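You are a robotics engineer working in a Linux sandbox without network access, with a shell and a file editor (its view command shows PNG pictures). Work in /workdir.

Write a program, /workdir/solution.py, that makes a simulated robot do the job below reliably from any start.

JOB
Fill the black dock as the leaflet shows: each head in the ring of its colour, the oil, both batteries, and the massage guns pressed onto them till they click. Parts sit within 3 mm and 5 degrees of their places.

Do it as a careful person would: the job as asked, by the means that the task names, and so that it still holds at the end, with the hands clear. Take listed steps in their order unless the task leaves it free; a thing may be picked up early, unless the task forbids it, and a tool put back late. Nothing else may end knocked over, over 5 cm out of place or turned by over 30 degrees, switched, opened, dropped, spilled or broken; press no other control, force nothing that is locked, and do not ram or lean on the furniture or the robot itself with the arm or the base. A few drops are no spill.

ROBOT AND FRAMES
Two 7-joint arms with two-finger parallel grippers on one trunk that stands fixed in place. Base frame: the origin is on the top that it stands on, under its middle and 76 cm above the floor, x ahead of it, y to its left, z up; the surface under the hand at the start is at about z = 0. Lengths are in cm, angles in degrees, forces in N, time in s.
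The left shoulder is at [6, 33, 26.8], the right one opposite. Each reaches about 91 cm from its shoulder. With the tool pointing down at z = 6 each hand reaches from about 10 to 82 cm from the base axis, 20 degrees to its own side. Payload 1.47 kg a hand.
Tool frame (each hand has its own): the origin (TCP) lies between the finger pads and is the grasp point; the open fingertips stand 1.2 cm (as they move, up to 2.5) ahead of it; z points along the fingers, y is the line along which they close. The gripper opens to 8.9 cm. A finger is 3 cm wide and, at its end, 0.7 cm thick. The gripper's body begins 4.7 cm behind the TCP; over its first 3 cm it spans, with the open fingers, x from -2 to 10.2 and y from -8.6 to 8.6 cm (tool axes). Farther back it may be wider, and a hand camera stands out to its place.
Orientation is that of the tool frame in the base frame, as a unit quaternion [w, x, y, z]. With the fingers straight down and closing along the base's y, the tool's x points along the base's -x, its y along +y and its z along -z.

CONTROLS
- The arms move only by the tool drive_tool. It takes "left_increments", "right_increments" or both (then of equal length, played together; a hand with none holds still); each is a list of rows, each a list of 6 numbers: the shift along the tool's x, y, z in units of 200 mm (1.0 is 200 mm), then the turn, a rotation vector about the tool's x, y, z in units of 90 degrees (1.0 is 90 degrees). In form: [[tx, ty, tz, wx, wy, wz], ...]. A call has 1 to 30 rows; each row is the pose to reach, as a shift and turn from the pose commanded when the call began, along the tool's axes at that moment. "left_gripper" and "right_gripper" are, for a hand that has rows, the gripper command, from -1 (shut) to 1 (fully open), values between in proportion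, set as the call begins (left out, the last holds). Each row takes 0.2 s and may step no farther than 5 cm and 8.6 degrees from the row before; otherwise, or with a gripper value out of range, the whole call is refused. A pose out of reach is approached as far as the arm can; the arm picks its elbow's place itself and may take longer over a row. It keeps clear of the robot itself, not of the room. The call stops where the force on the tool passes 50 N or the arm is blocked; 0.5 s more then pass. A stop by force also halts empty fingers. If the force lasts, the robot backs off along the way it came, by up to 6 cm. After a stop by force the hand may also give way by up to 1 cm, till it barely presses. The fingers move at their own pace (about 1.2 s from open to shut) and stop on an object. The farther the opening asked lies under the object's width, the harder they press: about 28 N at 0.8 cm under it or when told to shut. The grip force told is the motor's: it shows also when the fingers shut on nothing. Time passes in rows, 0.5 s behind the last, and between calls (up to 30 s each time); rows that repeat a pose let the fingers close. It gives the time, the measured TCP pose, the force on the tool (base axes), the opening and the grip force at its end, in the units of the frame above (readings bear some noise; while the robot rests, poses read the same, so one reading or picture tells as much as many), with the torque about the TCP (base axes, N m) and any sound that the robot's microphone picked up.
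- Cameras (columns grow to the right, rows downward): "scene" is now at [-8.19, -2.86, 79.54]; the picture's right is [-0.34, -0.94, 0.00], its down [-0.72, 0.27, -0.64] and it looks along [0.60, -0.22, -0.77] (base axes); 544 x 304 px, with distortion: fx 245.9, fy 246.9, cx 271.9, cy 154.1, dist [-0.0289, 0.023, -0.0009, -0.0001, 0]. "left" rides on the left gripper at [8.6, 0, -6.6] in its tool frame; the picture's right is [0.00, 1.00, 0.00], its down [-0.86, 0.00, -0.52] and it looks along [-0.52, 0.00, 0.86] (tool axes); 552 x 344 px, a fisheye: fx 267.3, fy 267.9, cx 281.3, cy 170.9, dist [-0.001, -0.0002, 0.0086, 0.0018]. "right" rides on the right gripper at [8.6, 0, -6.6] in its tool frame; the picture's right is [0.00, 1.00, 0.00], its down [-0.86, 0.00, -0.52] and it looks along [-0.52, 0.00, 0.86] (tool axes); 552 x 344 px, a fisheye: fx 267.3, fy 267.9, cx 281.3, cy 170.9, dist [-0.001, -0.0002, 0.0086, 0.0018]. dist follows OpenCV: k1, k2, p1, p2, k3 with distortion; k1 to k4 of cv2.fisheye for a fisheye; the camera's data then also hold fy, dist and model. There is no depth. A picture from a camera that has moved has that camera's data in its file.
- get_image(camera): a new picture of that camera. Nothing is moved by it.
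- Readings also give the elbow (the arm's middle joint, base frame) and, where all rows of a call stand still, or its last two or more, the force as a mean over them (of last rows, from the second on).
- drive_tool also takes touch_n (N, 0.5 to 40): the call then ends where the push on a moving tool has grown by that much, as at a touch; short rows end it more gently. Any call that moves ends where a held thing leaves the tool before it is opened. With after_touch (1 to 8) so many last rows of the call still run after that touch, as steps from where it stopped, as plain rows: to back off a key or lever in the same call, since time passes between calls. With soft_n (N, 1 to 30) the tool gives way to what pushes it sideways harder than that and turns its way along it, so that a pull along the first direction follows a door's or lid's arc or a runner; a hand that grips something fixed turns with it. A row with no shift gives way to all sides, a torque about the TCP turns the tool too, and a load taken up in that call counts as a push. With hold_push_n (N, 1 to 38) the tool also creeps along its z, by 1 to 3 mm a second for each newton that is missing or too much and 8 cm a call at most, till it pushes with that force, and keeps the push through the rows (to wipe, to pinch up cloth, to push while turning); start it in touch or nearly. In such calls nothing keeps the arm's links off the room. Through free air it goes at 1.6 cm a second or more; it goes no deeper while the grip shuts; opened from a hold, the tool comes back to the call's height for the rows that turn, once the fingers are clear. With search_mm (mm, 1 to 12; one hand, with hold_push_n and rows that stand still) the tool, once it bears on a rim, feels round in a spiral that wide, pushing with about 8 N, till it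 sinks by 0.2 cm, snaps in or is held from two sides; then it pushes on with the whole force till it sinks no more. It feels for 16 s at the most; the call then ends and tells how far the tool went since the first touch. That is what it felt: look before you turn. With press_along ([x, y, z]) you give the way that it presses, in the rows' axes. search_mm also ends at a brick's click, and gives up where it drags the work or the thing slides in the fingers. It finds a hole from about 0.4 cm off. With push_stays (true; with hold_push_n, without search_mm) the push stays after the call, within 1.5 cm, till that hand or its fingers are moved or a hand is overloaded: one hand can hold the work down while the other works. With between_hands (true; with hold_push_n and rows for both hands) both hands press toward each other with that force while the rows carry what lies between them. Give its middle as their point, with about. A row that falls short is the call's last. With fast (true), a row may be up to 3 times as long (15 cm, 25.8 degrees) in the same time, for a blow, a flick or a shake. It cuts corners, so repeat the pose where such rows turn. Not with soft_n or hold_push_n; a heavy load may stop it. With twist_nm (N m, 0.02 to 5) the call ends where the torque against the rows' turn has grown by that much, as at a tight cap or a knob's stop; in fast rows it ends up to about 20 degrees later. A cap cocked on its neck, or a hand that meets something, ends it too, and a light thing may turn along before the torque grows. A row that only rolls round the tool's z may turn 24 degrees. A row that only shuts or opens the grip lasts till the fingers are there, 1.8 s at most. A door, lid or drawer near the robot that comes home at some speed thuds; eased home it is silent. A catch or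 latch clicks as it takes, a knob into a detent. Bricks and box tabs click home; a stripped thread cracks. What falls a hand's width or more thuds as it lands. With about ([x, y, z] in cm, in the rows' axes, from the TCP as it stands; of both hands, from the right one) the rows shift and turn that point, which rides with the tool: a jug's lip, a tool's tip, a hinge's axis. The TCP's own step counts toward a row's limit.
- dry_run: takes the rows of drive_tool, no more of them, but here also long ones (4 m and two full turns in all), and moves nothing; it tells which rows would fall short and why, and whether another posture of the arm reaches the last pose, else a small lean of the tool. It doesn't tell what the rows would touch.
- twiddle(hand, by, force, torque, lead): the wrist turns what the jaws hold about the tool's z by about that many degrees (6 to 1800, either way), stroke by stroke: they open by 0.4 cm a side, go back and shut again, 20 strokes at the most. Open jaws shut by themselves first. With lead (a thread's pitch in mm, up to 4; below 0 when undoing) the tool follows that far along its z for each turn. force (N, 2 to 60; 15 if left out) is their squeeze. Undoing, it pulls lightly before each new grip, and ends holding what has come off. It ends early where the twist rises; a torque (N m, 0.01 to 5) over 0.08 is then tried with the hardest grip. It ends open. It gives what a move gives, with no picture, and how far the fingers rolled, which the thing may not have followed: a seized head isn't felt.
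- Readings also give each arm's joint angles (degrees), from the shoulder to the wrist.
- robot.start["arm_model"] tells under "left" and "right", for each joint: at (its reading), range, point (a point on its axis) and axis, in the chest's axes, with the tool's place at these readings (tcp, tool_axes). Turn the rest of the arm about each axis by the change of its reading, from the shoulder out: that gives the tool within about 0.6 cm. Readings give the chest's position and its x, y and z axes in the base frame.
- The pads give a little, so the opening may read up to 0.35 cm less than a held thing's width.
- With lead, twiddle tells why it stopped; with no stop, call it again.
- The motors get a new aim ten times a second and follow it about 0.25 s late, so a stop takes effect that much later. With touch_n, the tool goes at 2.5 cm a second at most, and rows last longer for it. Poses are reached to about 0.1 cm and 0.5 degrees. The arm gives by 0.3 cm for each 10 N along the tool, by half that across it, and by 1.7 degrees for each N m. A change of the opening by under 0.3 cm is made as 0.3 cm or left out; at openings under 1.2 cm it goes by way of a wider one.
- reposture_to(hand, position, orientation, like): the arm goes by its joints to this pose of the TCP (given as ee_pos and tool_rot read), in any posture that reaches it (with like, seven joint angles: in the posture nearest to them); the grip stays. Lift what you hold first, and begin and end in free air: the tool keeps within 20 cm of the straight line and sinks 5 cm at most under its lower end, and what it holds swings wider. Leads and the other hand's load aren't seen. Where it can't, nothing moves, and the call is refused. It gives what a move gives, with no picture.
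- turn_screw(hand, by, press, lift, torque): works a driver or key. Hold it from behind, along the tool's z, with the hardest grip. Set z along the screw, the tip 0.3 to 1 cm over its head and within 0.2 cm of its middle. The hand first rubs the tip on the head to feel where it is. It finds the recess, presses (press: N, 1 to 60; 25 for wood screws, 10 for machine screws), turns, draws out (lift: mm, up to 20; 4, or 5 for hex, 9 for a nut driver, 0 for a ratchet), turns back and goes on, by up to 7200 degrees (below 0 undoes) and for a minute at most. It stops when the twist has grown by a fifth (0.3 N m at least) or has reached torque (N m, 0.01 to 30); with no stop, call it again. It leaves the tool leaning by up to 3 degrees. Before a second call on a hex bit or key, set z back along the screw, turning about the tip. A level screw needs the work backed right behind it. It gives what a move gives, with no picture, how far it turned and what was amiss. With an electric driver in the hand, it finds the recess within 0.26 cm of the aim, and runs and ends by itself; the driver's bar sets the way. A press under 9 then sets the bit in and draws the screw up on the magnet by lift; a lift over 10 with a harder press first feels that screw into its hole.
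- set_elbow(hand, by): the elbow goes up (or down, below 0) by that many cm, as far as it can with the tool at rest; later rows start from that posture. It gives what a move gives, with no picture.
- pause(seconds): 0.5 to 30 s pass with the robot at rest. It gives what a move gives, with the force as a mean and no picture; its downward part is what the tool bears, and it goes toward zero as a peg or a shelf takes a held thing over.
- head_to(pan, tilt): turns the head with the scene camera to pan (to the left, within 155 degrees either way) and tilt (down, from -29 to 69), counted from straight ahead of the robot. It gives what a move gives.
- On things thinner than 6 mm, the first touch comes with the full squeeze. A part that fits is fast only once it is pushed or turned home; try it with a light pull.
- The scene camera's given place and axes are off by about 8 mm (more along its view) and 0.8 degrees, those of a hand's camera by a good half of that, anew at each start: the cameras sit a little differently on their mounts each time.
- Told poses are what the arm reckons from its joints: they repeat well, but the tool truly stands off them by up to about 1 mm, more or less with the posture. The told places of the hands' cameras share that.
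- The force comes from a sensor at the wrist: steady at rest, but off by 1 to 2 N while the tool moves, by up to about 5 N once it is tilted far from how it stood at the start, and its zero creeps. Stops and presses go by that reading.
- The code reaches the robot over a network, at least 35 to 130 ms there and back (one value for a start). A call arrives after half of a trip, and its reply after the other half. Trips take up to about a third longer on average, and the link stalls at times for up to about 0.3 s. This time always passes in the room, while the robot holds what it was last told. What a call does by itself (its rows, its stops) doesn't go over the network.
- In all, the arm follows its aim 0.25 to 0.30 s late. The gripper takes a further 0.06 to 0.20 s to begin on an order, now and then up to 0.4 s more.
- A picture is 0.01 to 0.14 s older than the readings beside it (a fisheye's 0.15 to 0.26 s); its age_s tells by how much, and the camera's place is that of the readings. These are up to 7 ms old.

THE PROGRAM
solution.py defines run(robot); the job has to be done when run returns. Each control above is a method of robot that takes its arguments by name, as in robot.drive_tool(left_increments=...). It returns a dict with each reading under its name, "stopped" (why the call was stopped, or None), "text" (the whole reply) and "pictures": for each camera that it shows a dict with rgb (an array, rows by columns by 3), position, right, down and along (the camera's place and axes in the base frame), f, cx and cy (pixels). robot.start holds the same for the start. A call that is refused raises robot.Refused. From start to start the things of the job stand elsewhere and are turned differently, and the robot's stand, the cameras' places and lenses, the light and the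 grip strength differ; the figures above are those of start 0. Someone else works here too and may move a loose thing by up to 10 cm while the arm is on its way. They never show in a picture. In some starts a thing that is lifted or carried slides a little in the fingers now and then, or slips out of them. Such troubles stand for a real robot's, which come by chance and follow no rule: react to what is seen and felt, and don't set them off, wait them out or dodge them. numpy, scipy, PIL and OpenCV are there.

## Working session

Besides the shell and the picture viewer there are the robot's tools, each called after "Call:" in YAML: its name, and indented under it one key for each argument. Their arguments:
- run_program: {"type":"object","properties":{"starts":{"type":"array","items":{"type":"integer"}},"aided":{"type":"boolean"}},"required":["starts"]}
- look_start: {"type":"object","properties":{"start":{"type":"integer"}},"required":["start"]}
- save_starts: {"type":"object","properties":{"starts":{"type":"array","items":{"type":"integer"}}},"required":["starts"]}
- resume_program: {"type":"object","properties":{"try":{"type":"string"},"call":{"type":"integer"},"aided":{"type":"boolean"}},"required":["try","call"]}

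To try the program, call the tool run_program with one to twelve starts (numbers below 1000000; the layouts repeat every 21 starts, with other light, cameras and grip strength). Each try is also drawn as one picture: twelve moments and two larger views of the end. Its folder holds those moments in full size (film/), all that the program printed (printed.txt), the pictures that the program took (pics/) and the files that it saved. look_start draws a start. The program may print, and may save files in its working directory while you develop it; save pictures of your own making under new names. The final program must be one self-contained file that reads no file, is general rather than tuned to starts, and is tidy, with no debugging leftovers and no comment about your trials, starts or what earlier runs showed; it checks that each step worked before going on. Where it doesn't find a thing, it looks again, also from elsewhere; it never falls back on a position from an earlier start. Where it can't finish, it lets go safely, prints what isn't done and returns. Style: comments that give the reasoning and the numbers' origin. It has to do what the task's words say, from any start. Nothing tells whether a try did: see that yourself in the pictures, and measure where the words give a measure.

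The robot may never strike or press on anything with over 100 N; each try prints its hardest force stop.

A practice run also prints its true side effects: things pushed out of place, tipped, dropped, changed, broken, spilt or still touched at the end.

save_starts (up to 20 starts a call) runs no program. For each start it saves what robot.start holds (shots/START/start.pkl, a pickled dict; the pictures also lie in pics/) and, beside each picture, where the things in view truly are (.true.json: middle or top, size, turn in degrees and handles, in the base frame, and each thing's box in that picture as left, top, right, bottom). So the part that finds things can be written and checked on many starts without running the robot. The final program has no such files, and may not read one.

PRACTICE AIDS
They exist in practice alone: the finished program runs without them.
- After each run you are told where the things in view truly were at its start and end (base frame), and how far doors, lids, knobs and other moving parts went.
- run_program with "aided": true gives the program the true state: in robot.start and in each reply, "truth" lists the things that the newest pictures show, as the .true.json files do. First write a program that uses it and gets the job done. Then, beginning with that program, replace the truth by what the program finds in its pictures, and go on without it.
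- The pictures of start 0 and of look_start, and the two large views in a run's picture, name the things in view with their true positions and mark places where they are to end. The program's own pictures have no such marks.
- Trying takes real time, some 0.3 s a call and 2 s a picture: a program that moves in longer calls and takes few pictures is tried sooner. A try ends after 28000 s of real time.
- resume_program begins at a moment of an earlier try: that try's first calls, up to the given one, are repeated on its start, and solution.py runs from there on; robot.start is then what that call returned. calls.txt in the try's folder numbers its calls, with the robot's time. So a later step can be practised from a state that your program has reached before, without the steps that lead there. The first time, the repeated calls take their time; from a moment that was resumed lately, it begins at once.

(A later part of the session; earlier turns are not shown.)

```bash
cd /workdir; cat src/c_arm.py
```

```text
# ---------------------------------------------------------------------------------------------
# The arms: kinematics, the room that they take up, and moves.
# ---------------------------------------------------------------------------------------------

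# The joints of an arm stretched upward, from its shoulder (robot.start["arm_model"]). They turn
# about z and y by turns; the left arm counts its z joints the other way round.
SHOULDERS = {'left': np.array([6, 33, 26.79]), 'right': np.array([6, -33, 26.79])}
JOINT_SIGNS = {'left': np.array([-1, 1, -1, 1, -1, 1, -1]), 'right': np.ones(7)}
JOINT_POINTS = np.array([(0, 0, 0), (0, 0, 0), (0, 0, 29.3), (5.25, 0, 29.3), (-2.5, 0, 63.55),
                         (-2.5, 0, 63.55), (-10.1, 0, 73.25)])
JOINT_AXES = np.array([Z, Y, Z, Y, Z, Y, Z])
STRETCHED_TOOL = pose((-10.1, 0, 88.24)) @ turn(Z, 180)
# The joints' ranges less 8 degrees: at a limit the robot swings its elbow to make up for it.
# It does so too where the wrist (joint 6) is straight, so that is kept bent. So is the elbow
# (joint 4, straight at 23 degrees), which is also kept up (joint 3).
JOINT_LOW = np.array([-167, -108, -70, 45, -130, 10, -167])
JOINT_HIGH = np.array([167, 110, 70, 165, 130, 140, 167])
# The links' housings as chains of spheres: joint that carries them, radius, line of centres.
# The shoulder, 5 cm in radius, passes so close over the leaflet in plain reaching that the error
# of seeing would bar it, so only its core is counted.
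HOUSINGS = [(1, 3.0, [(0, 8, 0), (0, 8, 11), (0, 0, 14), (0, 0, 20)]),
            (2, 4.8, [(0, 0, 20), (4, 0, 29), (5.25, -6, 29.3)]),
            (3, 4.6, [(5.25, -10, 29.3), (-1.5, -9, 41), (-2.5, 0, 42), (-2.5, 0, 48)]),
            (4, 4.2, [(-2.5, 0, 48), (-2.5, -4, 63)]),
            (5, 4.3, [(-2.5, 0, 63.5), (-10.1, 0, 64), (-10.1, 0, 72)])]
SPHERES = [(joint, radius, point) for joint, radius, line in HOUSINGS
           for a, b in zip(line, line[1:]) for point in np.linspace(a, b, 4)]
SPHERE_JOINTS, SPHERE_RADII, SPHERE_CENTRES = map(np.array, zip(*SPHERES))

FULL_OPENING = 8.9
DOWN = turn(Y, 180)


def link_poses(side, joints):
    angles = np.radians(joints) * JOINT_SIGNS[side]
    steps = np.tile(np.eye(4), (7, 1, 1))
    steps[:, :3, :3] = Rotation.from_rotvec(JOINT_AXES * angles[:, None]).as_matrix()
    steps[:, :3, 3] = JOINT_POINTS - np.einsum('nij,nj->ni', steps[:, :3, :3], JOINT_POINTS)
    steps[0, :3, 3] += SHOULDERS[side]
    return np.array(list(itertools.accumulate(steps, np.matmul)))


def housings(side, joints):
    links = link_poses(side, joints)[SPHERE_JOINTS]
    return np.einsum('nij,nj->ni', links[:, :3, :3], SPHERE_CENTRES) + links[:, :3, 3]


def follow(side, joints, path):
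    """The joint angles along a path, or None if the arm cannot go it.

    The robot takes the least joint motion that does each step, so the same is done here.
    """
    postures = []
    for goal in path:
        for _ in range(6):
            links = link_poses(side, joints)
            tool = links[-1] @ STRETCHED_TOOL
            error = np.r_[(goal[:3, 3] - tool[:3, 3]) / 100, spin(goal @ inverse(tool))]
            if np.abs(error).max() < 2e-3:
                break
            axes = np.einsum('nij,nj->ni', links[:, :3, :3], JOINT_AXES)
            points = np.einsum('nij,nj->ni', links[:, :3, :3], JOINT_POINTS) + links[:, :3, 3]
            jacobian = np.c_[np.cross(axes, tool[:3, 3] - points) / 100, axes].T * JOINT_SIGNS[side]
            step = jacobian.T @ np.linalg.solve(jacobian @ jacobian.T + 1e-5 * np.eye(6), error)
            joints = joints + np.degrees(step)
        else:
            return None
        if (joints < JOINT_LOW).any() or (joints > JOINT_HIGH).any():
            return None
        postures.append(joints)
    return postures


def fingertip(opening):
    """How far the fingertips stand ahead of the TCP: they swing on links 5.5 cm long."""
    return np.sqrt(5.5 ** 2 - (opening / 2 - 0.9) ** 2) - 3.0


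@functools.lru_cache(None)
def gripper(tenths):
    """The gripper in the tool frame, opened by so many tenths of a cm."""
    inner, tip = tenths / 20, fingertip(tenths / 10)
    solids = [block('robot', (-2.5, 2.5), (-5.2, 5.2), (-9, -4.7)),
              block('robot', (-3.8, 3.8), (-5.2, 5.2), (-15, -7)),
              block('robot', (-6, -3), (-1.8, 1.8), (-12, -8)),
              block('robot', (3.8, 8), (-1.5, 1.5), (-13, -9.5)),
              block('robot', (7.5, 11.5), (-1.6, 1.6), (-10.5, -6.4))]
    fingers = []
    for side in (-1, 1):
        for half_width, outline in (
                (1.6, [(0, 0), (0.75, 0), (1.4, -1.3), (1.4, -4), (0, -4)]),
                (1.3, [(0, -3.9), (1.6, -3.3), (4.9, -7), (4.9, -8.5), (-1, -7)])):
            fingers.append(Solid('robot', np.array([(x, side * (inner + y), tip + z)
                                                    for x in (-half_width, half_width)
                                                    for y, z in outline])))
    return Shape(fingers), Shape(solids, spacing=1.0)


def gripper_points(opening):
    return np.vstack([shape.skin[0] for shape in gripper(round(opening * 10))])


def hand_pose(position, yaw, lean=(0, 0, 0)):
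    """A tool that points down, turned by yaw (180: its camera away from the robot), then leant."""
    leaning = Rotation.from_rotvec(lean, degrees=True).as_matrix()
    return pose(position, leaning) @ turn(Z, yaw) @ DOWN


def yaw_and_lean(tool):
    lean = unit(np.cross(-Z, tool[:3, 2])) * angle_between(-Z, tool[:3, 2])
    return heading(Rotation.from_rotvec(-lean, degrees=True).apply(-tool[:3, 0])), lean


def shifted(p, by):
    return pose(by) @ p


def glide(start, goal, long_way=False, step=2.8):
    """Poses from start to goal, easing in and out.

    The fastest step is 1.5 times the mean one, so that rows keep under 5 cm and 8.6 degrees.
    """
    (yaw0, lean0), (yaw1, lean1) = yaw_and_lean(start), yaw_and_lean(goal)
    swing = wrap(yaw1 - yaw0)
    swing -= 360 * np.sign(swing) * long_way
    shift = goal[:3, 3] - start[:3, 3]
    count = int(max(np.linalg.norm(shift) / step,
                    (abs(swing) + np.linalg.norm(lean1 - lean0)) / 5.4)) + 2
    t = np.arange(1, count + 1) / count
    return [hand_pose(start[:3, 3] + s * shift, yaw0 + s * swing, lean0 + s * (lean1 - lean0))
            for s in t * t * (3 - 2 * t)]


class Room:
    """Tells how far the robot keeps from the table, a set of things and loose points."""

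    FAR = 3.0

    def __init__(self, things, points):
        self.things = things
        clouds = [thing.points for thing in things] + [points]
        self.owners = np.repeat(np.arange(len(clouds)), [len(cloud) for cloud in clouds])
        self.tree = cKDTree(np.vstack(clouds))

    def clearance(self, points):
        distance, nearest = self.tree.query(points, distance_upper_bound=self.FAR)
        least = min(distance.min(), points[:, 2].min(), self.FAR)
        # Close to a thing its skin's points are too far apart to tell, so its faces are asked.
        owners = self.owners[nearest[distance < 1]]
        for owner in np.unique(owners[owners < len(self.things)]):
            least = min(least, self.things[owner].distance(points[distance < 1][owners == owner]).min())
        return least

    def arm_clearance(self, side, joints):
        centres = housings(side, joints)
        distance = self.tree.query(centres, distance_upper_bound=10)[0]
        return (np.minimum(distance, centres[:, 2]) - SPHERE_RADII).min()


class Setback(Exception):
    """A step did not work; the robot looks again and tries anew."""


class Arm:
    # Where an arm waits: over its own side, high enough to clear the leaflet (26.5 cm) even
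    # where reposture_to sinks by 5 cm, and with the elbow up.
    HOMES = {'left': ((45, 40, 36), (-10, -15, 0, 112, 0, 84, -10)),
             'right': ((48, -48, 36), (-20, -5, 0, 102, 0, 83, -20))}

    def __init__(self, robot, side, readings):
        self.robot, self.side, self.readings = robot, side, readings
        self.home = hand_pose(self.HOMES[side][0], 180)
        self.mount = np.eye(4)      # the camera's true pose from its told one
        self.calibrated = False
        self.load = None            # the Thing in the fingers
        self.hold = None            # its pose in the tool frame
        self.width = None           # the opening at which the fingers met it

    def bulk_at_home(self):
        centres = housings(self.side, np.array(self.HOMES[self.side][1]))
        return np.vstack([apply(self.home, gripper_points(FULL_OPENING)[::10])]
                         + [centres + np.outer(SPHERE_RADII, way) for way in (X, -X, Y, -Y, -Z)])

    def reading(self, name):
        return np.array(self.readings[f'{self.side}_{name}'], float)

    @property
    def tool(self):
        w, x, y, z = self.reading('tool_rot')
        return pose(self.reading('ee_pos'), Rotation.from_quat([x, y, z, w]).as_matrix())

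    @property
    def joints(self):
        return self.reading('joint angles')

    @property
    def opening(self):
        return float(np.clip(self.reading('width'), 0, FULL_OPENING))

    def call(self, control, **arguments):
        reply = getattr(self.robot, control)(**arguments)
        self.readings.update(reply)
        return reply

    def drive(self, path, opening=None, **options):
        """Send the tool along poses. Returns the last reply, which tells of any stop."""
        if opening is not None:
            options[f'{self.side}_gripper'] = float(np.clip(2 * opening / FULL_OPENING - 1, -1, 1))
        base = self.tool
        for first in range(0, len(path), 30):
            steps = [inverse(base) @ p for p in path[first:first + 30]]
            rows = [[*(step[:3, 3] / 20).tolist(), *(spin(step) / (np.pi / 2)).tolist()]
                    for step in steps]
            reply = self.call('drive_tool', **{f'{self.side}_increments': rows}, **options)
            if reply['stopped']:
                break
            base = base @ steps[-1]
        return reply

    def go(self, path, opening=None):
        """Go through free air. The last pose is repeated till the arm has caught up with it."""
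        stopped = self.drive(path + [path[-1]] * 2, opening)['stopped']
        if stopped:
            raise Setback(stopped)
        if gap(self.tool, path[-1])[0] > 1:
            raise Setback(f'the {self.side} arm fell short of a pose')

    def move(self, goal, opening=None):
        self.go(glide(self.tool, goal), opening)

    def feel(self, goal, force, step=0.5):
        """Go straight toward goal till something is met. Returns how much of the way is left."""
        start = self.tool
        count = int(gap(start, goal)[0] / step) + 1
        self.drive([pose(p, goal[:3, :3]) for p in
                    np.linspace(start[:3, 3], goal[:3, 3], count + 1)[1:]] + [goal], touch_n=force)
        return (goal[:3, 3] - self.tool[:3, 3]) @ unit(goal[:3, 3] - start[:3, 3])

    def feel_for_hole(self, force):
        """Presses the load down on the rim that it has met, and feels round till it sinks in."""
        self.drive([self.tool] * 3, hold_push_n=force, search_mm=4, press_along=(-self.tool[2, :3]).tolist())

    def set_fingers(self, opening):
        self.drive([self.tool] * 2, opening)

    def raise_elbow(self):
        """Round trips of the hand let the elbow sag to one side, which shows in the third joint."""
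        if abs(self.joints[2]) > 25:
            with contextlib.suppress(self.robot.Refused):
                self.call('set_elbow', hand=self.side, by=30)

    def unfold(self):
        """Rise and go home by the joints, which also puts the elbow back up."""
        position, joints = self.HOMES[self.side]
        x, y, z, w = Rotation.from_matrix(self.home[:3, :3]).as_quat().tolist()
        with contextlib.suppress(self.robot.Refused):
            self.drive(glide(self.tool, shifted(self.tool, Z * max(position[2] - self.tool[2, 3], 0))),
                       None if self.load else FULL_OPENING)
            self.call('reposture_to', hand=self.side, position=list(position),
                      orientation=[w, x, y, z], like=list(joints))

    def strain(self, tools):
        """A cost for leaning and for twisting the wrist, for many tool poses at once.

        It is endless out of reach: the wrist, 24.7 cm behind the TCP, gets 69 cm from the shoulder.
        """
        tools = np.reshape(tools, (-1, 4, 4))
        wrists = apply_all(tools, -24.7 * Z) - SHOULDERS[self.side]
        leans = np.degrees(np.arccos(np.clip(-tools[:, 2, 2], -1, 1)))
        twists = wrap(heading([tools[:, 0, 0] - tools[:, 1, 1], tools[:, 1, 0] + tools[:, 0, 1]])
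                      - heading(wrists.T))
        return np.where(np.linalg.norm(wrists, axis=1) < 69, leans ** 2 / 30 + twists ** 2 / 400, np.inf)

    def route(self, onward, room, opening, load=None, start=None):
        """A way up, across as low as is clear, and down, from which the poses onward can be gone.

        load: points of a carried thing in the tool frame. start: a pose and posture to begin at.
        Returns the way and the posture at the end of onward, or None.
        """
        (tool, joints), goal = start or (self.tool, self.joints), onward[0]
        points = gripper_points(opening)[::5]
        if load is not None:
            points = np.vstack([points, load[::3]])
        # Where the hand starts or ends close to something, it must at least come no closer.
        least = min([0.7] + [room.clearance(apply(p, points)) for p in (tool, goal)]) - 0.2
        lowest = max(tool[2, 3], goal[2, 3])
        for long_way in (False, True):
            for height in lowest + np.arange(0, max(38 - lowest, 1), 2):
                up, over = (shifted(p, Z * (height - p[2, 3])) for p in (tool, goal))
                across = glide(up, over, long_way)
                if any(room.clearance(apply(p, points)) < 1.5 for p in across):
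                    continue
                path = ((glide(tool, up) if height > tool[2, 3] else []) + across
                        + (glide(over, goal) if height > goal[2, 3] else []))
                postures = follow(self.side, joints, path + onward)
                if postures is None:
                    break
                if (all(room.arm_clearance(self.side, q) > 1 for q in postures)
                        and all(room.clearance(apply(p, points)) > least for p in path)):
                    return path, postures[-1]
        return None
```

```bash
cd /workdir; cat src/d_vision.py
```

```text
# ---------------------------------------------------------------------------------------------
# Seeing with the hand cameras. Colours tell roughly where a thing is; fitting its outline to the
# picture's edges then places it to a few tenths of a millimetre.
# ---------------------------------------------------------------------------------------------

# Hue from, hue to and least saturation of the bright colours. The table's wood has a hue of
# about 38 and a saturation under 0.5.
HUES = {'red': (-20, 12, 0.4), 'orange': (12, 36, 0.62), 'yellow': (36, 70, 0.58),
        'green': (95, 156, 0.3), 'teal': (156, 198, 0.28), 'blue': (200, 245, 0.36),
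        'purple': (248, 315, 0.24)}
LABELS = ['unseen', 'wood', 'black', 'dark', 'light', 'white', *HUES]
# How well each label of a pixel goes with a thing's colour, in light and in shade.
LOOKS = {'black': {'black': 1, 'dark': 0.85}, 'slate': {'dark': 1, 'black': 0.9, 'light': 0.6},
         'grey': {'light': 1, 'white': 1, 'dark': 1}, 'tray': {'light': 1, 'white': 1, 'dark': 1},
         'steel': {'light': 1, 'white': 1, 'dark': 1, 'black': 1, 'wood': 0.5},
         'white': {'white': 1, 'light': 0.75, 'dark': 0.3},
         'paper': {'light': 1, 'white': 1, 'dark': 0.9, 'black': 0.8}, 'table': {'wood': 1},
         **{colour: {colour: 1} for colour in HUES}}
MATCH = {colour: np.array([looks.get(label, 0) for label in LABELS]) for colour, looks in LOOKS.items()}
LIT_WOOD = np.array([1.0, 0.89, 0.69])      # the table's colour where the grey trays look grey
TABLE = ((20, -95), (76, 45))               # the part of the table that the arms can work on
FIELD = 295                                 # pixels from the centre: beyond is the fisheye's rim


def on_table(points):
    return ((points[:, :2] > TABLE[0]) & (points[:, :2] < TABLE[1])).all(1)


def thinned(points, spacing):
    return points[np.unique(np.round(points / spacing), axis=0, return_index=True)[1]]


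def balanced(picture):
    """The picture freed of its camera's cast and exposure, with the lit wood as the reference."""
    rgb = picture.astype(np.float32) / 255
    hue, saturation, value = cv2.split(cv2.cvtColor(rgb, cv2.COLOR_RGB2HSV))
    wood = rgb[(abs(hue - 40) < 20) & (abs(saturation - 0.38) < 0.22) & (value > 0.2)]
    if len(wood) < 2000:
        return rgb / 0.55
    lit = np.median(wood[wood[:, 0] >= np.percentile(wood[:, 0], 60)], axis=0)
    return rgb * (LIT_WOOD / lit).astype(np.float32)


def label_pixels(rgb):
    hue, saturation, value = cv2.split(cv2.cvtColor(cv2.GaussianBlur(rgb, (0, 0), 0.7),
                                                    cv2.COLOR_RGB2HSV))
    # A white part is hardly lighter than a tray, so it is told by outshining what lies round it.
    around = cv2.medianBlur(np.clip(value * 150, 0, 255).astype(np.uint8), 81) / 150
    tests = {colour: ((hue - low) % 360 < high - low) & (saturation > least) & (value > 0.16)
             for colour, (low, high, least) in HUES.items()}
    tests.update(black=value < 0.3, wood=(abs(hue - 38) < 25) & (saturation > 0.21),
                 dark=value < 0.6, white=value > 1.14 * around)
    return np.select(list(tests.values()), [LABELS.index(name) for name in tests],
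                     LABELS.index('light'))


class View:
    """A picture from a hand's camera, with what that hand hides in it."""

    def __init__(self, picture, arm):
        self.arm, self.tool = arm, arm.tool
        self.rgb = balanced(picture['rgb'])
        self.labels = label_pixels(self.rgb)
        axes = Rotation.from_matrix(np.array([picture[k] for k in ('right', 'down', 'along')]).T)
        self.told = pose(picture['position'], axes.as_matrix())
        self.focal = np.array([picture['f'], picture['fy']])
        self.middle = np.array([picture['cx'], picture['cy']])
        self.lens = np.array(picture['dist'], float)
        self.blockers = [Thing('fingers', arm.tool, gripper(round(arm.opening * 10))[0])]
        if arm.load:
            self.blockers.append(Thing(arm.load.kind, arm.tool @ arm.hold))

    @property
    def camera(self):
        return self.told @ self.arm.mount

    @property
    def eye(self):
        return self.camera[:3, 3]

    def project(self, points):
        local = apply(inverse(self.camera), points)
        off_axis = np.hypot(local[..., 0], local[..., 1]) + 1e-9
        angle = np.arctan2(off_axis, local[..., 2])
        bent = angle * np.polyval([*self.lens[::-1], 1], angle * angle)
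        return local[..., :2] * (bent / off_axis)[..., None] * self.focal + self.middle

    def rays(self, pixels):
        flat = (pixels - self.middle) / self.focal
        bent = np.linalg.norm(flat, axis=1, keepdims=True)
        angle = bent / np.polyval([*self.lens[::-1], 1], bent * bent)
        return np.c_[unit(flat) * np.sin(angle), np.cos(angle)] @ self.camera[:3, :3].T

    def shows(self, pixels):
        # The gripper's body fills the lowest rows.
        height, width = self.labels.shape
        return ((pixels > 5).all(-1) & (pixels < (width - 6, height - 20)).all(-1)
                & (np.linalg.norm(pixels - self.middle, axis=-1) < FIELD))

    def labels_at(self, points):
        pixels = self.project(points)
        shown = self.shows(pixels)
        x, y = np.moveaxis(np.where(shown[..., None], pixels + 0.5, 0).astype(int), -1, 0)
        return self.labels[y, x] * shown

    def cast(self, points, things):
        """Where the line of sight to each point first meets a thing: distance, solid, colour."""
        rays = unit(points - self.eye)
        depth = np.full(len(rays), np.inf)
        solids = np.full(len(rays), None)
        for thing in things:
            to_centre = thing.centre - self.eye
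            near = np.flatnonzero(to_centre @ to_centre - (rays @ to_centre) ** 2
                                  < thing.shape.radius ** 2)
            if len(near):
                eye, local = apply(inverse(thing.pose), self.eye), rays[near] @ thing.pose[:3, :3]
                for solid in thing.shape.solids:
                    entry = solid.entry(eye, local)
                    nearer = entry < depth[near]
                    depth[near[nearer]], solids[near[nearer]] = entry[nearer], solid
        return depth, solids, np.array([s.colour if s else 'nothing' for s in solids], object)

    def without(self, things, but=()):
        """The view with the pixels blanked that these things account for, but for some colours."""
        height, width = self.labels.shape
        grid = np.stack(np.meshgrid(np.arange(1.5, width, 4), np.arange(1.5, height, 4)), -1)
        met = self.cast(self.eye + self.rays(grid.reshape(-1, 2)), things)[2]
        covered = ~np.isin(met, ['nothing', *but]).reshape(grid.shape[:2])
        covered = cv2.resize(covered.astype(np.uint8), (width, height), interpolation=cv2.INTER_NEAREST)
        view = copy.copy(self)
        view.labels = np.where(cv2.dilate(covered, np.ones((5, 5), np.uint8)), 0, self.labels)
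        return view

    def scene_for(self, thing, scene):
        hand = self.blockers[:1] if thing is self.arm.load else self.blockers
        return [thing] + hand + [other for other in scene if other is not thing]

    def outline(self, thing, scene):
        """Points where the thing's visible colours end, the outward normals there, the colours."""
        eye = apply(inverse(thing.pose), self.eye)
        points, normals, owners = [], [], []
        for solid in thing.shape.solids:
            sight = unit(solid.centre - eye)
            across = unit(np.cross(sight, (0.3, 0.5, 0.8)))
            rays = solid.corners - eye
            flat = (rays @ np.c_[across, np.cross(sight, across)]
                    / np.maximum(rays @ sight, 1e-3)[:, None])
            starts = solid.corners[cv2.convexHull(flat.astype(np.float32), returnPoints=False)[:, 0]]
            ends = np.roll(starts, -1, 0)
            planes = np.cross(unit(starts - eye), unit(ends - eye))
            lengths = np.linalg.norm(planes, axis=1) * self.focal[0]
            total = np.cumsum(lengths)
            at = np.arange(0, total[-1], max(2.5, total[-1] / 130))
            side = np.searchsorted(total, at, 'right')
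            part = ((total[side] - at) / lengths[side])[:, None]
            points.append(starts[side] * part + ends[side] * (1 - part))
            normals.append(unit(planes[side]) * -np.sign(planes[side] @ sight)[:, None])
            owners += [solid] * len(side)
        points = apply(thing.pose, np.vstack(points))
        normals, owners = np.vstack(normals) @ thing.pose[:3, :3].T, np.array(owners)
        shown = self.shows(self.project(points))
        points, normals, owners = points[shown], normals[shown], owners[shown]
        pixel = normals * np.linalg.norm(points - self.eye, axis=1, keepdims=True) / self.focal[0]
        _, solids, colours = self.cast(np.r_[points - 0.7 * pixel, points + 2 * pixel],
                                       self.scene_for(thing, scene))
        inside, outside = np.split(colours, 2)
        keep = ((solids[:len(points)] == owners) & (inside != outside) & (outside != 'robot')
                & (inside != '') & (outside != ''))
        return points[keep], normals[keep], inside[keep]

    def edges(self, points, normals, colours, reach):
        """Seeks an edge along each normal, within reach pixels, that has the colour on its inside.

        Returns its offset in pixels, its strength, and the pixels that a cm makes there.
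        """
        pixels = self.project(points)
        outward = (self.project(points + 0.01 * normals) - pixels) / 0.01
        scale = np.linalg.norm(outward, axis=1)
        outward /= scale[:, None]
        offsets = np.arange(-reach - 2.25, reach + 2.3, 0.5)
        line = pixels[:, None] + outward[:, None] * offsets[:, None]
        sideways = outward[:, None, ::-1] * (1, -1)
        profile = sum(cv2.remap(self.rgb, (line + k * sideways).astype(np.float32), None,
                                cv2.INTER_CUBIC) for k in (-1, 0, 1)) / 3
        strength = np.linalg.norm(profile[:, 3:] - profile[:, :-3], axis=2)
        labels = cv2.remap(self.labels.astype(np.uint8), line.astype(np.float32), None,
                           cv2.INTER_NEAREST)
        inside = np.take_along_axis(np.array([MATCH[colour] for colour in colours]), labels, 1)
        offsets = offsets[:-3] + 0.75
        behind = inside[:, np.maximum(np.arange(len(offsets)) - 2, 0)]
        merit = strength * (0.25 + behind) * np.exp(-0.8 * (offsets / reach) ** 2)
        rows, best = np.arange(len(points)), merit.argmax(1)
        for _ in range(3):
            best = np.clip(best, 1, len(offsets) - 2)
            before, peak, after = (strength[rows, best + k] for k in (-1, 0, 1))
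            found = offsets[best] + 0.5 * np.clip(
                0.5 * (before - after) / np.minimum(before - 2 * peak + after, -1e-6), -1, 1)
            best = best + (after > peak) - (before > peak).astype(int)
        return found, peak, scale


def nudge(changes):
    """The pose of a shift and a rotation vector; also for many at once."""
    poses = np.tile(np.eye(4), (*changes.shape[:-1], 1, 1))
    poses[..., :3, 3] = changes[..., :3]
    poses[..., :3, :3] = Rotation.from_rotvec(changes[..., 3:]).as_matrix()
    return poses


class Belief:
    """Where a thing is expected, and how far it may be off: cm and degrees along the given axes."""

    def __init__(self, thing, shifts, turns, axes=np.eye(3), centre=None):
        self.thing, self.expected = thing, thing.pose
        self.pivot = thing.shape.centre if centre is None else centre
        self.weights = np.kron(np.eye(2), axes.T) / np.r_[shifts, np.radians(turns)][:, None]

    def error(self):
        return np.r_[apply(self.thing.pose, self.pivot) - apply(self.expected, self.pivot),
                     spin(self.thing.pose @ inverse(self.expected))]


def sliding(thing, rise=1e-3):
    return Belief(thing, (2, 2, rise), (1e-3, 1e-3, 15))


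def tumbled(thing):
    return Belief(thing, (2, 2, 1), (15, 15, 15))


# The hands' cameras sit some 0.4 cm and 0.5 degrees off their told places.
MOUNT_WEIGHTS = np.diag(1 / np.r_[[0.4] * 3, np.radians([0.5] * 3)])
EDGE_NOISE = 1.0    # pixels; well above one point's scatter, as neighbours share their errors


def fit(beliefs, views, scene, reaches=(8, 5, 3, 2), calibrate=None):
    """Moves things till their outlines lie on the pictures' edges (Gauss-Newton).

    calibrate: an arm whose camera's mount is fitted along with them.
    """
    size = 6 * len(beliefs) + 6
    for reach in reaches:
        slopes, offsets, weights = [np.zeros((0, size))], [[]], [[]]
        priors, errors = np.eye(size), np.zeros(size)
        for i, belief in enumerate(beliefs):
            own = slice(6 * i, 6 * i + 6)
            priors[own, own], errors[own] = belief.weights, belief.error()
            pivot = apply(belief.thing.pose, belief.pivot)
            for view in views:
                points, normals, colours = view.outline(belief.thing, scene)
                if len(points) == 0:
                    continue
                offset, strength, scale = view.edges(points, normals, colours, reach)
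                slope = np.zeros((len(points), size))
                slope[:, own] = np.c_[normals, np.cross(points - pivot, normals)]
                if view.arm is calibrate:
                    axes = view.camera[:3, :3]
                    slope[:, -6:] = -np.c_[normals @ axes, np.cross(points - view.eye, normals) @ axes]
                slopes.append(slope * scale[:, None])
                offsets.append(offset)
                weights.append(np.clip(strength / 0.2, 0, 1) ** 2 / EDGE_NOISE ** 2)
        if calibrate:
            priors[-6:, -6:] = MOUNT_WEIGHTS
            errors[-6:] = np.r_[calibrate.mount[:3, 3], spin(calibrate.mount)]
        slopes, offsets, weights = np.vstack(slopes), np.hstack(offsets), np.hstack(weights)
        stiffness, change = priors.T @ priors, np.zeros(size)
        for width in np.geomspace(reach, max(reach / 6, 0.5), 6):
            trust = slopes.T * weights / (1 + ((offsets - slopes @ change) / width) ** 2)
            change = np.linalg.solve(trust @ slopes + stiffness, trust @ offsets - stiffness @ errors)
        for belief, step in zip(beliefs, change.reshape(-1, 6)):
            pivot = pose(apply(belief.thing.pose, belief.pivot))
            belief.thing.move_to(pivot @ nudge(step) @ inverse(pivot) @ belief.thing.pose)
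        if calibrate:
            calibrate.mount = calibrate.mount @ nudge(change[-6:])


# Things that are really there score 0.5 to 0.9, mistaken ones seldom over 0.4.
LIKELY, CERTAIN = 0.4, 0.55


def judge(thing, views, scene):
    """How well the pictures bear a thing out (0 to 1), and how many of them show enough of it."""
    points, normals, colours = thing.shape.marks
    points, normals = apply(thing.pose, points), normals @ thing.pose[:3, :3].T
    matches, hits, witnesses = [], [], 0
    for view in views:
        facing = np.sum(normals * unit(view.eye - points), 1) > 0.3
        labels = view.labels_at(points)
        depth = view.cast(points, view.scene_for(thing, scene))[0]
        seen = facing & (labels > 0) & (depth > np.linalg.norm(points - view.eye, axis=1) - 0.1)
        witnesses += seen.sum() > 0.4 * facing.sum()
        matches += [MATCH[colour][label] for colour, label in zip(colours[seen], labels[seen])]
        rim, outward, inside = view.outline(thing, scene)
        if len(rim):
            offset, strength, scale = view.edges(rim, outward, inside, 3)
            beyond = np.array(LABELS)[view.labels_at(rim + 4 * outward / scale[:, None])]
            goes_on = (beyond == inside) & np.isin(beyond, list(HUES))
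            hits += list((abs(offset) < 0.7 + 0.04 * scale) & (strength > 0.07) & ~goes_on)
    if not matches or not hits:
        return 0, 0
    return np.mean(matches) * np.mean(hits), witnesses


def colour_scores(shape, poses, views, every=1):
    """For many poses at once: do the shape's colours show, and does its key colour end with it?"""
    points, normals, colours = (values[::every] for values in shape.marks)
    halo, halo_normals = (values[::every] for values in shape.halo)
    axes, origins = poses[:, :3, :3].transpose(0, 2, 1), poses[:, None, :3, 3]
    match = np.array([MATCH[colour] for colour in colours]) ** 3     # favours the plain cases
    gain, seen, spill, rims = np.zeros((4, len(poses)))
    for view in views:
        sight = np.einsum('hij,hj->hi', axes, unit(view.eye - apply_all(poses, shape.centre)))
        facing, labels = np.maximum(sight @ normals.T, 0), view.labels_at(points @ axes + origins)
        gain += (facing * match[np.arange(len(points)), labels]).sum(1)
        seen += (facing * np.where(labels > 0, 1, 0.3)).sum(1)
        labels = view.labels_at(halo @ axes + origins)
        rim = (abs(sight @ halo_normals.T + 0.15) < 0.5) & (labels > 0)
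        spill += (rim & (MATCH[shape.key][labels] == 1)).sum(1)
        rims += rim.sum(1)
    return gain / (seen + 1e-6) * (1 - spill / (rims + 1))


def polish(belief, views, spreads=(0.3, 0.2, 0.12, 0.07)):
    """Moves a thing to where its colours match best, in ever smaller shares of its leeway."""
    thing, draw = belief.thing, np.random.default_rng(0)
    for spread in spreads:
        pivot = pose(apply(thing.pose, belief.pivot))
        steps = np.linalg.solve(belief.weights, draw.normal(0, spread, (6, 60))).T
        poses = pivot @ nudge(np.vstack([np.zeros(6), steps])) @ inverse(pivot) @ thing.pose
        thing.move_to(poses[colour_scores(thing.shape, poses, views).argmax()])
    return thing.pose


def guesses(shape, rest, views, scene):
    """Poses in which the shape, lying so, would put its key colour on pixels of that colour."""
    points, normals, colours = shape.skin
    keyed = (colours == shape.key) & ((normals @ rest[:3, :3].T)[:, 2] > 0.2)
    anchor = apply(rest, (points[keyed] if keyed.any() else points).mean(0))
    height = anchor[2] - apply(rest, shape.corners)[:, 2].min()
    found, draw = [], np.random.default_rng(0)
    for view in views:
        rays = view.rays(np.argwhere(MATCH[shape.key][view.labels] == 1)[:, ::-1])
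        rays = rays[rays[:, 2] < -0.3]
        spots = view.eye + rays * (height - view.eye[2]) / rays[:, 2:]
        # Scattering closes the gaps that glare and other colours leave.
        spots[:, :2] += draw.normal(0, 0.1 * shape.radius, (len(spots), 2))
        spots = thinned(spots[on_table(spots)], 2 * shape.spacing)
        floors = floor_under(spots, scene)
        found.append(spots + (spots - view.eye) * (floors / (height - view.eye[2]))[:, None])
    spots = thinned(np.vstack(found), 2 * shape.spacing)
    yaws = shape.yaws or range(0, (shape.period if abs(rest[2, 2]) > 0.99 else 360) or 1, 15)
    poses = np.array([turn(Z, yaw) @ pose(-anchor) @ rest for yaw in yaws])
    poses = np.repeat(poses[None], len(spots), 0)
    poses[..., :3, 3] += spots[:, None]
    return poses.reshape(-1, 4, 4)


def likeliest(shape, poses, views, count, least):
    """The few poses, well apart from each other, that the colours speak for most."""
    if len(poses) > 2000:
        rough = np.hstack([colour_scores(shape, batch, views, every=5)
                           for batch in np.array_split(poses, len(poses) // 2000)])
        poses = poses[np.argsort(-rough)[:2000]]
    scores, centres = colour_scores(shape, poses, views), apply_all(poses, shape.centre)
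    found = []
    while len(found) < count and scores.max(initial=0) > least:
        best = scores.argmax()
        found.append(poses[best])
        # The product of two turns' matrices is over 2.4 where they differ by under 45 degrees.
        alike = np.einsum('hij,ij->h', poses[:, :3, :3], poses[best, :3, :3]) > 2.4
        scores[alike & (np.linalg.norm(centres - centres[best], axis=1) < 0.3 * shape.radius)] = 0
    return found


def calibrate_roughly(arm, views, dock, leeway):
    """Shifts a camera's mount so that its views, each by itself, see the dock in one place."""
    rows, shifts = [np.diag(0.1 / np.array([leeway, leeway, 1, 1, 1]))], [np.zeros(5)]
    for view in views:
        seen = Thing('dock', dock.pose)
        polish(sliding(seen), [view], (0.4, 0.2, 0.1))
        fit([sliding(seen, rise=1)], [view], [], (8, 6, 4, 3, 2))
        score, witnesses = judge(seen, [view], [])
        if witnesses and score > LIKELY:
            rows.append(np.c_[np.eye(3, 2), -view.camera[:3, :3]])
            shifts.append(seen.centre - dock.centre)
    x, y, *mount = np.linalg.lstsq(np.vstack(rows), np.hstack(shifts), rcond=None)[0]
    dock.move_to(shifted(dock.pose, (x, y, 0)))
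    arm.mount = arm.mount @ pose(mount)


def measure_hold(view, scene):
    """Fits the load anew. Between the pads it can slide and swing, but hardly move across them.

    One view tells its turn to some 2 degrees only, which is worse than the grip keeps it. So a
    slide, and then a swing, is believed only where it explains the picture clearly better.
    """
    arm, part = view.arm, view.arm.load
    between_pads, best = apply(inverse(arm.hold), Z), (LIKELY, view.tool @ arm.hold)
    for slide, swing, handicap in ((0.2, 0.05, 0), (1, 0.05, 0.06), (1, 12, 0.12)):
        part.pose = view.tool @ arm.hold
        belief = Belief(part, (slide, 0.08, slide), (swing / 2, swing, swing / 2), view.tool[:3, :3], between_pads)
        if handicap:
            polish(belief, [view], (0.8, 0.5, 0.3, 0.2, 0.1))
        fit([belief], [view], scene)
        best = max(best, (judge(part, [view], scene)[0] - handicap, part.pose), key=lambda trial: trial[0])
    part.pose = view.blockers[1].pose = best[1]
    arm.hold = inverse(view.tool) @ part.pose
```

```bash
cd /workdir; cat src/e_world.py src/f_plan.py
```

```text
# ---------------------------------------------------------------------------------------------
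# What is where.
# ---------------------------------------------------------------------------------------------

FURNISHINGS = ('dock', 'leaflet', 'tray')
CELL = 2                # the table is mapped in squares of this size
CELLS = np.stack(np.meshgrid(np.arange(14, 71, CELL), np.arange(-96, 61, CELL), 0.0), -1)[:, :, 0]
CLUTTER_HEIGHT = 17     # the tallest other thing on the table is a storage box of 16 cm


def as_it_rests(thing, rise=1e-3):
    return tumbled(thing) if thing.tilt > 0.5 else sliding(thing, rise)


def misfit(part, place):
    """How far a part is from a place, in cm at its middle and in degrees; like turns are alike."""
    relative, period = inverse(place) @ part.pose, part.shape.period
    twist = abs(wrap(heading(relative[:3, 0]), period)) if period else 0
    return np.linalg.norm(part.centre - apply(place, part.shape.centre)), max(part.tilt, twist)


class World:
    def __init__(self):
        # In the order of the search: the oil's white cap would pass for the cushion, and a
        # battery's teal for a gun's band. Trays show best once what stands in them is known.
        self.everything = [Thing(kind, np.eye(4)) for kind in (
            'dock', 'leaflet', 'oil', 'battery', 'battery', 'gun', 'gun', 'ball', 'flat', 'bullet',
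            'fork', 'wedge', 'cushion', 'tray', 'tray')]
        self.dock, self.leaflet = self.everything[:2]
        self.things = []                    # those whose place is known
        self.hunches = []                   # spots where a lost thing may have been seen
        self.cluttered = np.zeros((0, 3))   # the cells that other things take up

    @property
    def lost(self):
        return [thing for thing in self.everything if thing not in self.things]

    @property
    def loose_parts(self):
        return [thing for thing in self.things
                if thing.kind not in FURNISHINGS and thing not in self.dock.riders]

    @property
    def clutter(self):
        """Points of all else that is in the way, but for where a known thing has come to be."""
        cells = self.cluttered
        if len(cells):
            cells = cells[self.footprints.query(cells)[0] > 6]
        return np.vstack([cells + Z * height for height in np.linspace(1, CLUTTER_HEIGHT, 11)])

    @property
    def footprints(self):
        return cKDTree(np.vstack([thing.points[::4] * (1, 1, 0) for thing in self.things] + [np.zeros(3)]))

    def place(self, index):
        return self.dock.pose @ PLACES[index][1]

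    def occupant(self, index):
        return next((part for part in self.dock.riders if part.kind == PLACES[index][0]
                     and misfit(part, self.place(index))[0] < 2), None)

    def add(self, thing, docked=False):
        self.things = self.things + [thing] + thing.riders
        if docked:
            self.dock.riders = self.dock.riders + [thing]

    def seated(self, part, witnesses=2):
        """Is it in a place of its own, within the job's 0.3 cm and 5 degrees and the error of seeing?

        A single view is unsure along its line of sight, and only tells a part that sits on a rim.
        """
        most_shift, most_angle = (0.4, 5) if witnesses > 1 else (1, 10)
        misfits = [misfit(part, self.dock.pose @ place) for kind, place in PLACES if kind == part.kind]
        return self.dock in self.things and any(shift < most_shift and angle < most_angle
                                                for shift, angle in misfits)

    def lose(self, thing):
        self.things = [other for other in self.things if other is not thing and other not in thing.riders]
        self.dock.riders = [rider for rider in self.dock.riders if rider is not thing]

    def possible(self, thing):
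        """Does the thing keep out of the table and of the others?"""
        points = apply(thing.pose, thing.shape.marks[0])
        if thing.kind in FURNISHINGS:
            return abs(thing.pose[2, 3]) < 1.5 and np.mean(floor_under(points, self.things) > 0) < 0.05
        return points[:, 2].min() > -0.5 and all(
            np.mean(other.distance(points) < -0.1) < 0.1
            for other in self.things if other.kind not in FURNISHINGS)

    def ground(self):
        """Sets standing things exactly on what they stand on, which pins them in a single view."""
        for thing in sorted(self.things, key=lambda thing: thing.kind not in FURNISHINGS):
            sink = -thing.pose[2, 3]
            if thing.kind not in FURNISHINGS:
                sink += floor_under(thing.pose[None, :3, 3], self.things)[0]
            if thing.kind in FURNISHINGS or (thing.tilt < 0.5 and abs(sink) < 0.6):
                thing.move_to(shifted(thing.pose, Z * sink))

    def trials(self, thing, rests, views, unexplained):
        """Fits the thing at its likeliest poses. Yields those that can be, with their scores."""
        shape, part = thing.shape, thing.kind not in FURNISHINGS
        poses = np.vstack([guesses(shape, rest, unexplained, self.things * part) for rest in rests])
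        if part and rests[0] is shape.rests[0] and self.dock in self.things:
            poses = np.vstack([poses, [self.place(index) for index in range(len(PLACES))]])
        # What a standing thing stands on may not be known yet, so it may rise by a tray's floor.
        starts = [polish(as_it_rests(Thing(thing.kind, start), 0.4), unexplained)
                  for start in likeliest(shape, poses, unexplained, 12, 0.12)]
        for start in likeliest(shape, np.reshape(starts, (-1, 4, 4)), unexplained, 5, 0.3):
            thing.move_to(start)
            scene = self.things + thing.riders
            fit([as_it_rests(thing, 0.4)], views, scene, (10, 6, 4, 3, 2))
            score, witnesses = judge(thing, views, scene)
            if witnesses >= min(2, len(views)) and self.possible(thing):
                yield score, thing.pose

    def search(self, views, target, things):
        """Looks for lost things in views of a target. Far from it, the proof must be stronger."""
        off_parts = [view.without(view.blockers + self.things, ('slate', 'tray')) for view in views]
        for thing in things:
            if thing in self.things:
                continue
            unexplained = off_parts
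            if thing.kind in FURNISHINGS:
                unexplained = [view.without(self.things) for view in off_parts]
            last_seen, score, best = thing.pose, 0, None
            for rests in (thing.shape.rests[:1], thing.shape.rests[1:]):
                if rests and score < CERTAIN + 0.1:
                    score, best = max([(score, best), *self.trials(thing, rests, views, unexplained)],
                                      key=lambda trial: trial[0])
            if score > LIKELY:
                thing.move_to(best)
                if score > CERTAIN or np.linalg.norm((thing.centre - target)[:2]) < 18:
                    self.add(thing, self.seated(thing))
                    off_parts = [view.without([thing] + thing.riders, ('slate', 'tray')) for view in off_parts]
                    continue
                self.hunches.append(thing.centre)
            thing.move_to(last_seen)
        self.ground()

    def check(self, views, target):
        """Fits anew what stands round a target. What the views speak against counts as lost."""
        for thing in self.things:
            if (thing not in self.things or thing is self.leaflet
                    or np.linalg.norm((thing.centre - target)[:2]) > 18):
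                continue
            before, docked = thing.pose, thing in self.dock.riders
            if docked:
                belief = Belief(thing, (0.1, 0.1, 0.1), (0.3, 0.3, 3))
            else:
                leeway = 0.3 if thing.tilt > 0.5 else 1e-3
                belief = Belief(thing, (0.5, 0.5, leeway), (12 * leeway, 12 * leeway, 5))
            fit([belief], views, self.things)
            score, witnesses = judge(thing, views, self.things)
            wrong = score < LIKELY or (docked and not self.seated(thing, witnesses))
            if docked or wrong or not witnesses:
                thing.move_to(before)
            if wrong and witnesses:
                self.lose(thing)

    def map_clutter(self, views):
        """Takes all of the table for cluttered that is neither seen bare nor by a known thing."""
        cells = CELLS.reshape(-1, 3)
        bare, seen = np.zeros((2, len(cells)))
        for view in views:
            labels = view.without(view.blockers + self.things).labels_at(cells)
            bare += labels == LABELS.index('wood')
            seen += labels > 0
        cluttered = (bare <= 0.5 * seen) & (self.footprints.query(cells)[0] > 3)
        # Specks are shadows or glare.
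        cluttered = cv2.morphologyEx(cluttered.reshape(CELLS.shape[:2]).astype(np.uint8),
                                     cv2.MORPH_OPEN, np.ones((3, 3), np.uint8))
        self.cluttered = CELLS[cluttered > 0]


# ---------------------------------------------------------------------------------------------
# Planning: how to hold a part so that it can be both taken and put down.
# ---------------------------------------------------------------------------------------------

# Where the pads may meet a part: the height on it, the direction in which they close (0: along
# its y, 90: along its x, None: any) and its width there. The lower grip on a gun, by its handle,
# serves to stand up one that lies.
CONTACTS = {'cushion': [(4.8, None, 3.4)], 'wedge': [(5.8, 90, 4.2)], 'fork': [(5.7, 90, 4.35)],
            'bullet': [(3.9, None, 2.4)], 'flat': [(4.4, None, 3.8)], 'ball': [(4.8, None, 4.15)],
            'oil': [(6.3, None, 3.4)], 'battery': [(4.4, 0, 4.0), (4.4, 90, 3.4)],
            'gun': [(BARREL_HEIGHT, 90, 5.0), (3.4, 0, 3.9)]}
# Where that point lies on the pads: how far from the fingertips, how far off their middle line,
# and the cost of it. Only a pad's corner can reach a small part that lies flat.
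PAD_SPOTS = [(1.2, 0, 0), (0.7, 0, 12), (0.8, 0.8, 25), (0.8, -0.8, 25), (0.45, 1, 50), (0.45, -1, 50)]
SLACK = 1.4         # the fingers open this much wider than the part
STANDOFF = 7.0      # the empty hand comes and goes along its fingers, from this far back
LIFT = 4.0          # a held part rises clear of holes and pegs, which are 2 cm deep
MOST_LEAN = 62      # a hand that leans farther comes too near the table
# A lying gun is taken from above and so goes onto its battery with the hand level.
DOCK_LEANS = {'standing': 47, 'lying': 100}


@functools.lru_cache(None)
def grips(kind):
    """Ways to hold a part: cost, the tool's pose in the part's frame, the width held."""
    return [(cost, pose(Z * height) @ turn(Z, yaw) @ turn(Y, lean) @ DOWN
             @ pose((aside, 0, depth - fingertip(width))), width)
            for height, closing, width in CONTACTS[kind]
            for yaw in (range(0, 360, 15) if closing is None else (closing, closing + 180))
            for lean in range(-135, 136, 15) for depth, aside, cost in PAD_SPOTS]


def lean_of(tool):
    return angle_between(tool[:3, 2], -Z)


class Station:
    """The hand at a part where it takes it or puts it down, with its ways there and back."""

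    def __init__(self, part, where, hold, width, taking):
        self.part, self.where, self.hold, self.width, self.taking = part, where, hold, width, taking
        self.tool = where @ inverse(hold)
        self.opening = min(width + SLACK, FULL_OPENING)

    @property
    def empty_way(self):
        return [self.tool @ pose(-Z * back) for back in np.linspace(0, STANDOFF, 6)]

    @property
    def loaded_way(self):
        return [shifted(self.tool, Z * up) for up in np.linspace(0, LIFT, 3)]

    @property
    def load(self):
        return apply(self.hold, self.part.shape.skin[0])

    def clearance(self, room):
        """The least gap on these ways between the hand and things, and the part and its neighbours."""
        part = Thing(self.part.kind, self.where)
        sweeps = [(p, gripper_points(self.opening)) for p in self.empty_way]
        sweeps += [(p, gripper_points(self.width)) for p in self.loaded_way]
        if not self.taking:     # all but the part's foot, which goes into a hole
            points = part.points
            sweeps.append((np.eye(4), points[points[:, 2] > points[:, 2].min() + 2.9]))
        least = np.inf
        for p, points in sweeps:
            if len(points) and least > 0:
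                least = min(least, room.clearance(apply(p, points)))
        hand = apply(self.tool, gripper_points(self.opening))
        return least if least > 0 and part.distance(hand).min() > 0.25 else 0


def feasible(arm, stations, room, start, attempts):
    """Yields those of some (cost, station) that the arm can serve, the cheapest first.

    Each comes with the way to it, and with the pose and posture in which the hand leaves it.
    """
    costs = [cost for cost, _ in stations] + arm.strain([station.tool for _, station in stations])
    queue = [(costs[i], i, False, stations[i][1]) for i in np.flatnonzero(np.isfinite(costs))]
    heapq.heapify(queue)
    while queue and attempts:
        cost, i, cleared, station = heapq.heappop(queue)
        if not cleared:
            clearance = station.clearance(room.others)
            if clearance > 0.12:
                heapq.heappush(queue, (cost + 60 * max(1 - clearance, 0), i, True, station))
            continue
        attempts -= 1
        if station.taking:
            onward = station.empty_way[::-1] + station.loaded_way
            route = arm.route(onward, room.whole, station.opening, None, start)
        else:
            onward = station.loaded_way[::-1] + station.empty_way
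            route = arm.route(onward, room.others, station.width, station.load, start)
        if route:
            yield station, route[0], (onward[-1], route[1])


Rooms = collections.namedtuple('Rooms', 'whole others')     # with and without the part at hand


# Poses for a part, each with a cost, and how far the hand may lean there.
Goals = collections.namedtuple('Goals', 'poses costs most_lean')


def ways_to_put(arm, part, hold, width, goals, room, start):
    stations = [(cost, Station(part, goal, hold, width, taking=False))
                for goal, cost in zip(goals.poses, goals.costs)]
    return feasible(arm, [(cost, station) for cost, station in stations
                          if lean_of(station.tool) < goals.most_lean], room, start, 12)


def way_to_take(arm, part, goals, room, failed):
    """The station at which to take a part so that it can be put at one of the goals, and the way.

    failed: tool poses at which taking has gone wrong.
    """
    poses, stations = np.reshape(goals.poses, (-1, 4, 4)), []
    for cost, grip, width in grips(part.kind):
        tool = part.pose @ grip
        if (lean_of(tool) < MOST_LEAN and abs(tool[2, 1]) < 0.45
                and not any(np.less(gap(tool, bad), (0.5, 10)).all() for bad in failed)):
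            after = poses @ grip
            upright = -after[:, 2, 2] > np.cos(np.radians(goals.most_lean))
            cost += (goals.costs + arm.strain(after)).min(initial=np.inf, where=upright)
            stations.append((cost, Station(part, part.pose, inverse(grip), width, taking=True)))
    for station, path, start in feasible(arm, stations, room, (arm.tool, arm.joints), 60):
        if any(ways_to_put(arm, part, station.hold, station.width, goals, room, start)):
            return station, path
    return None


def turns_of(where, period):
    """A pose, and its turns about the upright by which the part is as well placed."""
    return [pose(where[:3, 3]) @ turn(Z, yaw) @ pose(axes=where[:3, :3])
            for yaw in range(0, 360, period or 15)]


def free_spots(part, rests, dock, room):
    """Goals on the bare table, with room round them and the dock near.

    They lie within easy reach of the right arm, as only that one gets to all of the dock.
    """
    shape, shoulder = part.shape, SHOULDERS['right']
    cells = CELLS[::2, ::2].reshape(-1, 3)
    reach = np.linalg.norm((cells - shoulder)[:, :2], axis=1)
    cells = cells[(reach > 38) & (reach < 60) & (cells[:, 1] < 12)]
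    space = np.min([room.others.tree.query(cells + Z * height)[0] for height in (1, 8, 15)], axis=0)
    cost = (np.linalg.norm(cells - part.centre, axis=1) + np.linalg.norm(cells - dock.centre, axis=1)
            - 12 * np.minimum(space, 11)) / 2
    poses, costs = [], []
    for rest, i in itertools.product(rests, [i for i in np.argsort(cost) if space[i] > 4][:8]):
        foot = apply(rest, shape.centre) * (1, 1, 0) + Z * apply(rest, shape.corners)[:, 2].min()
        for spot in turns_of(pose(cells[i]), 30):
            goal = spot @ pose(-foot) @ rest
            # A part that lies is stood up most easily if it lies across the arm's direction.
            if abs(goal[:2, 2] @ unit((cells[i] - shoulder)[:2])) < 0.5:
                poses.append(goal)
                costs.append(cost[i])
    return Goals(poses, costs, MOST_LEAN)
```

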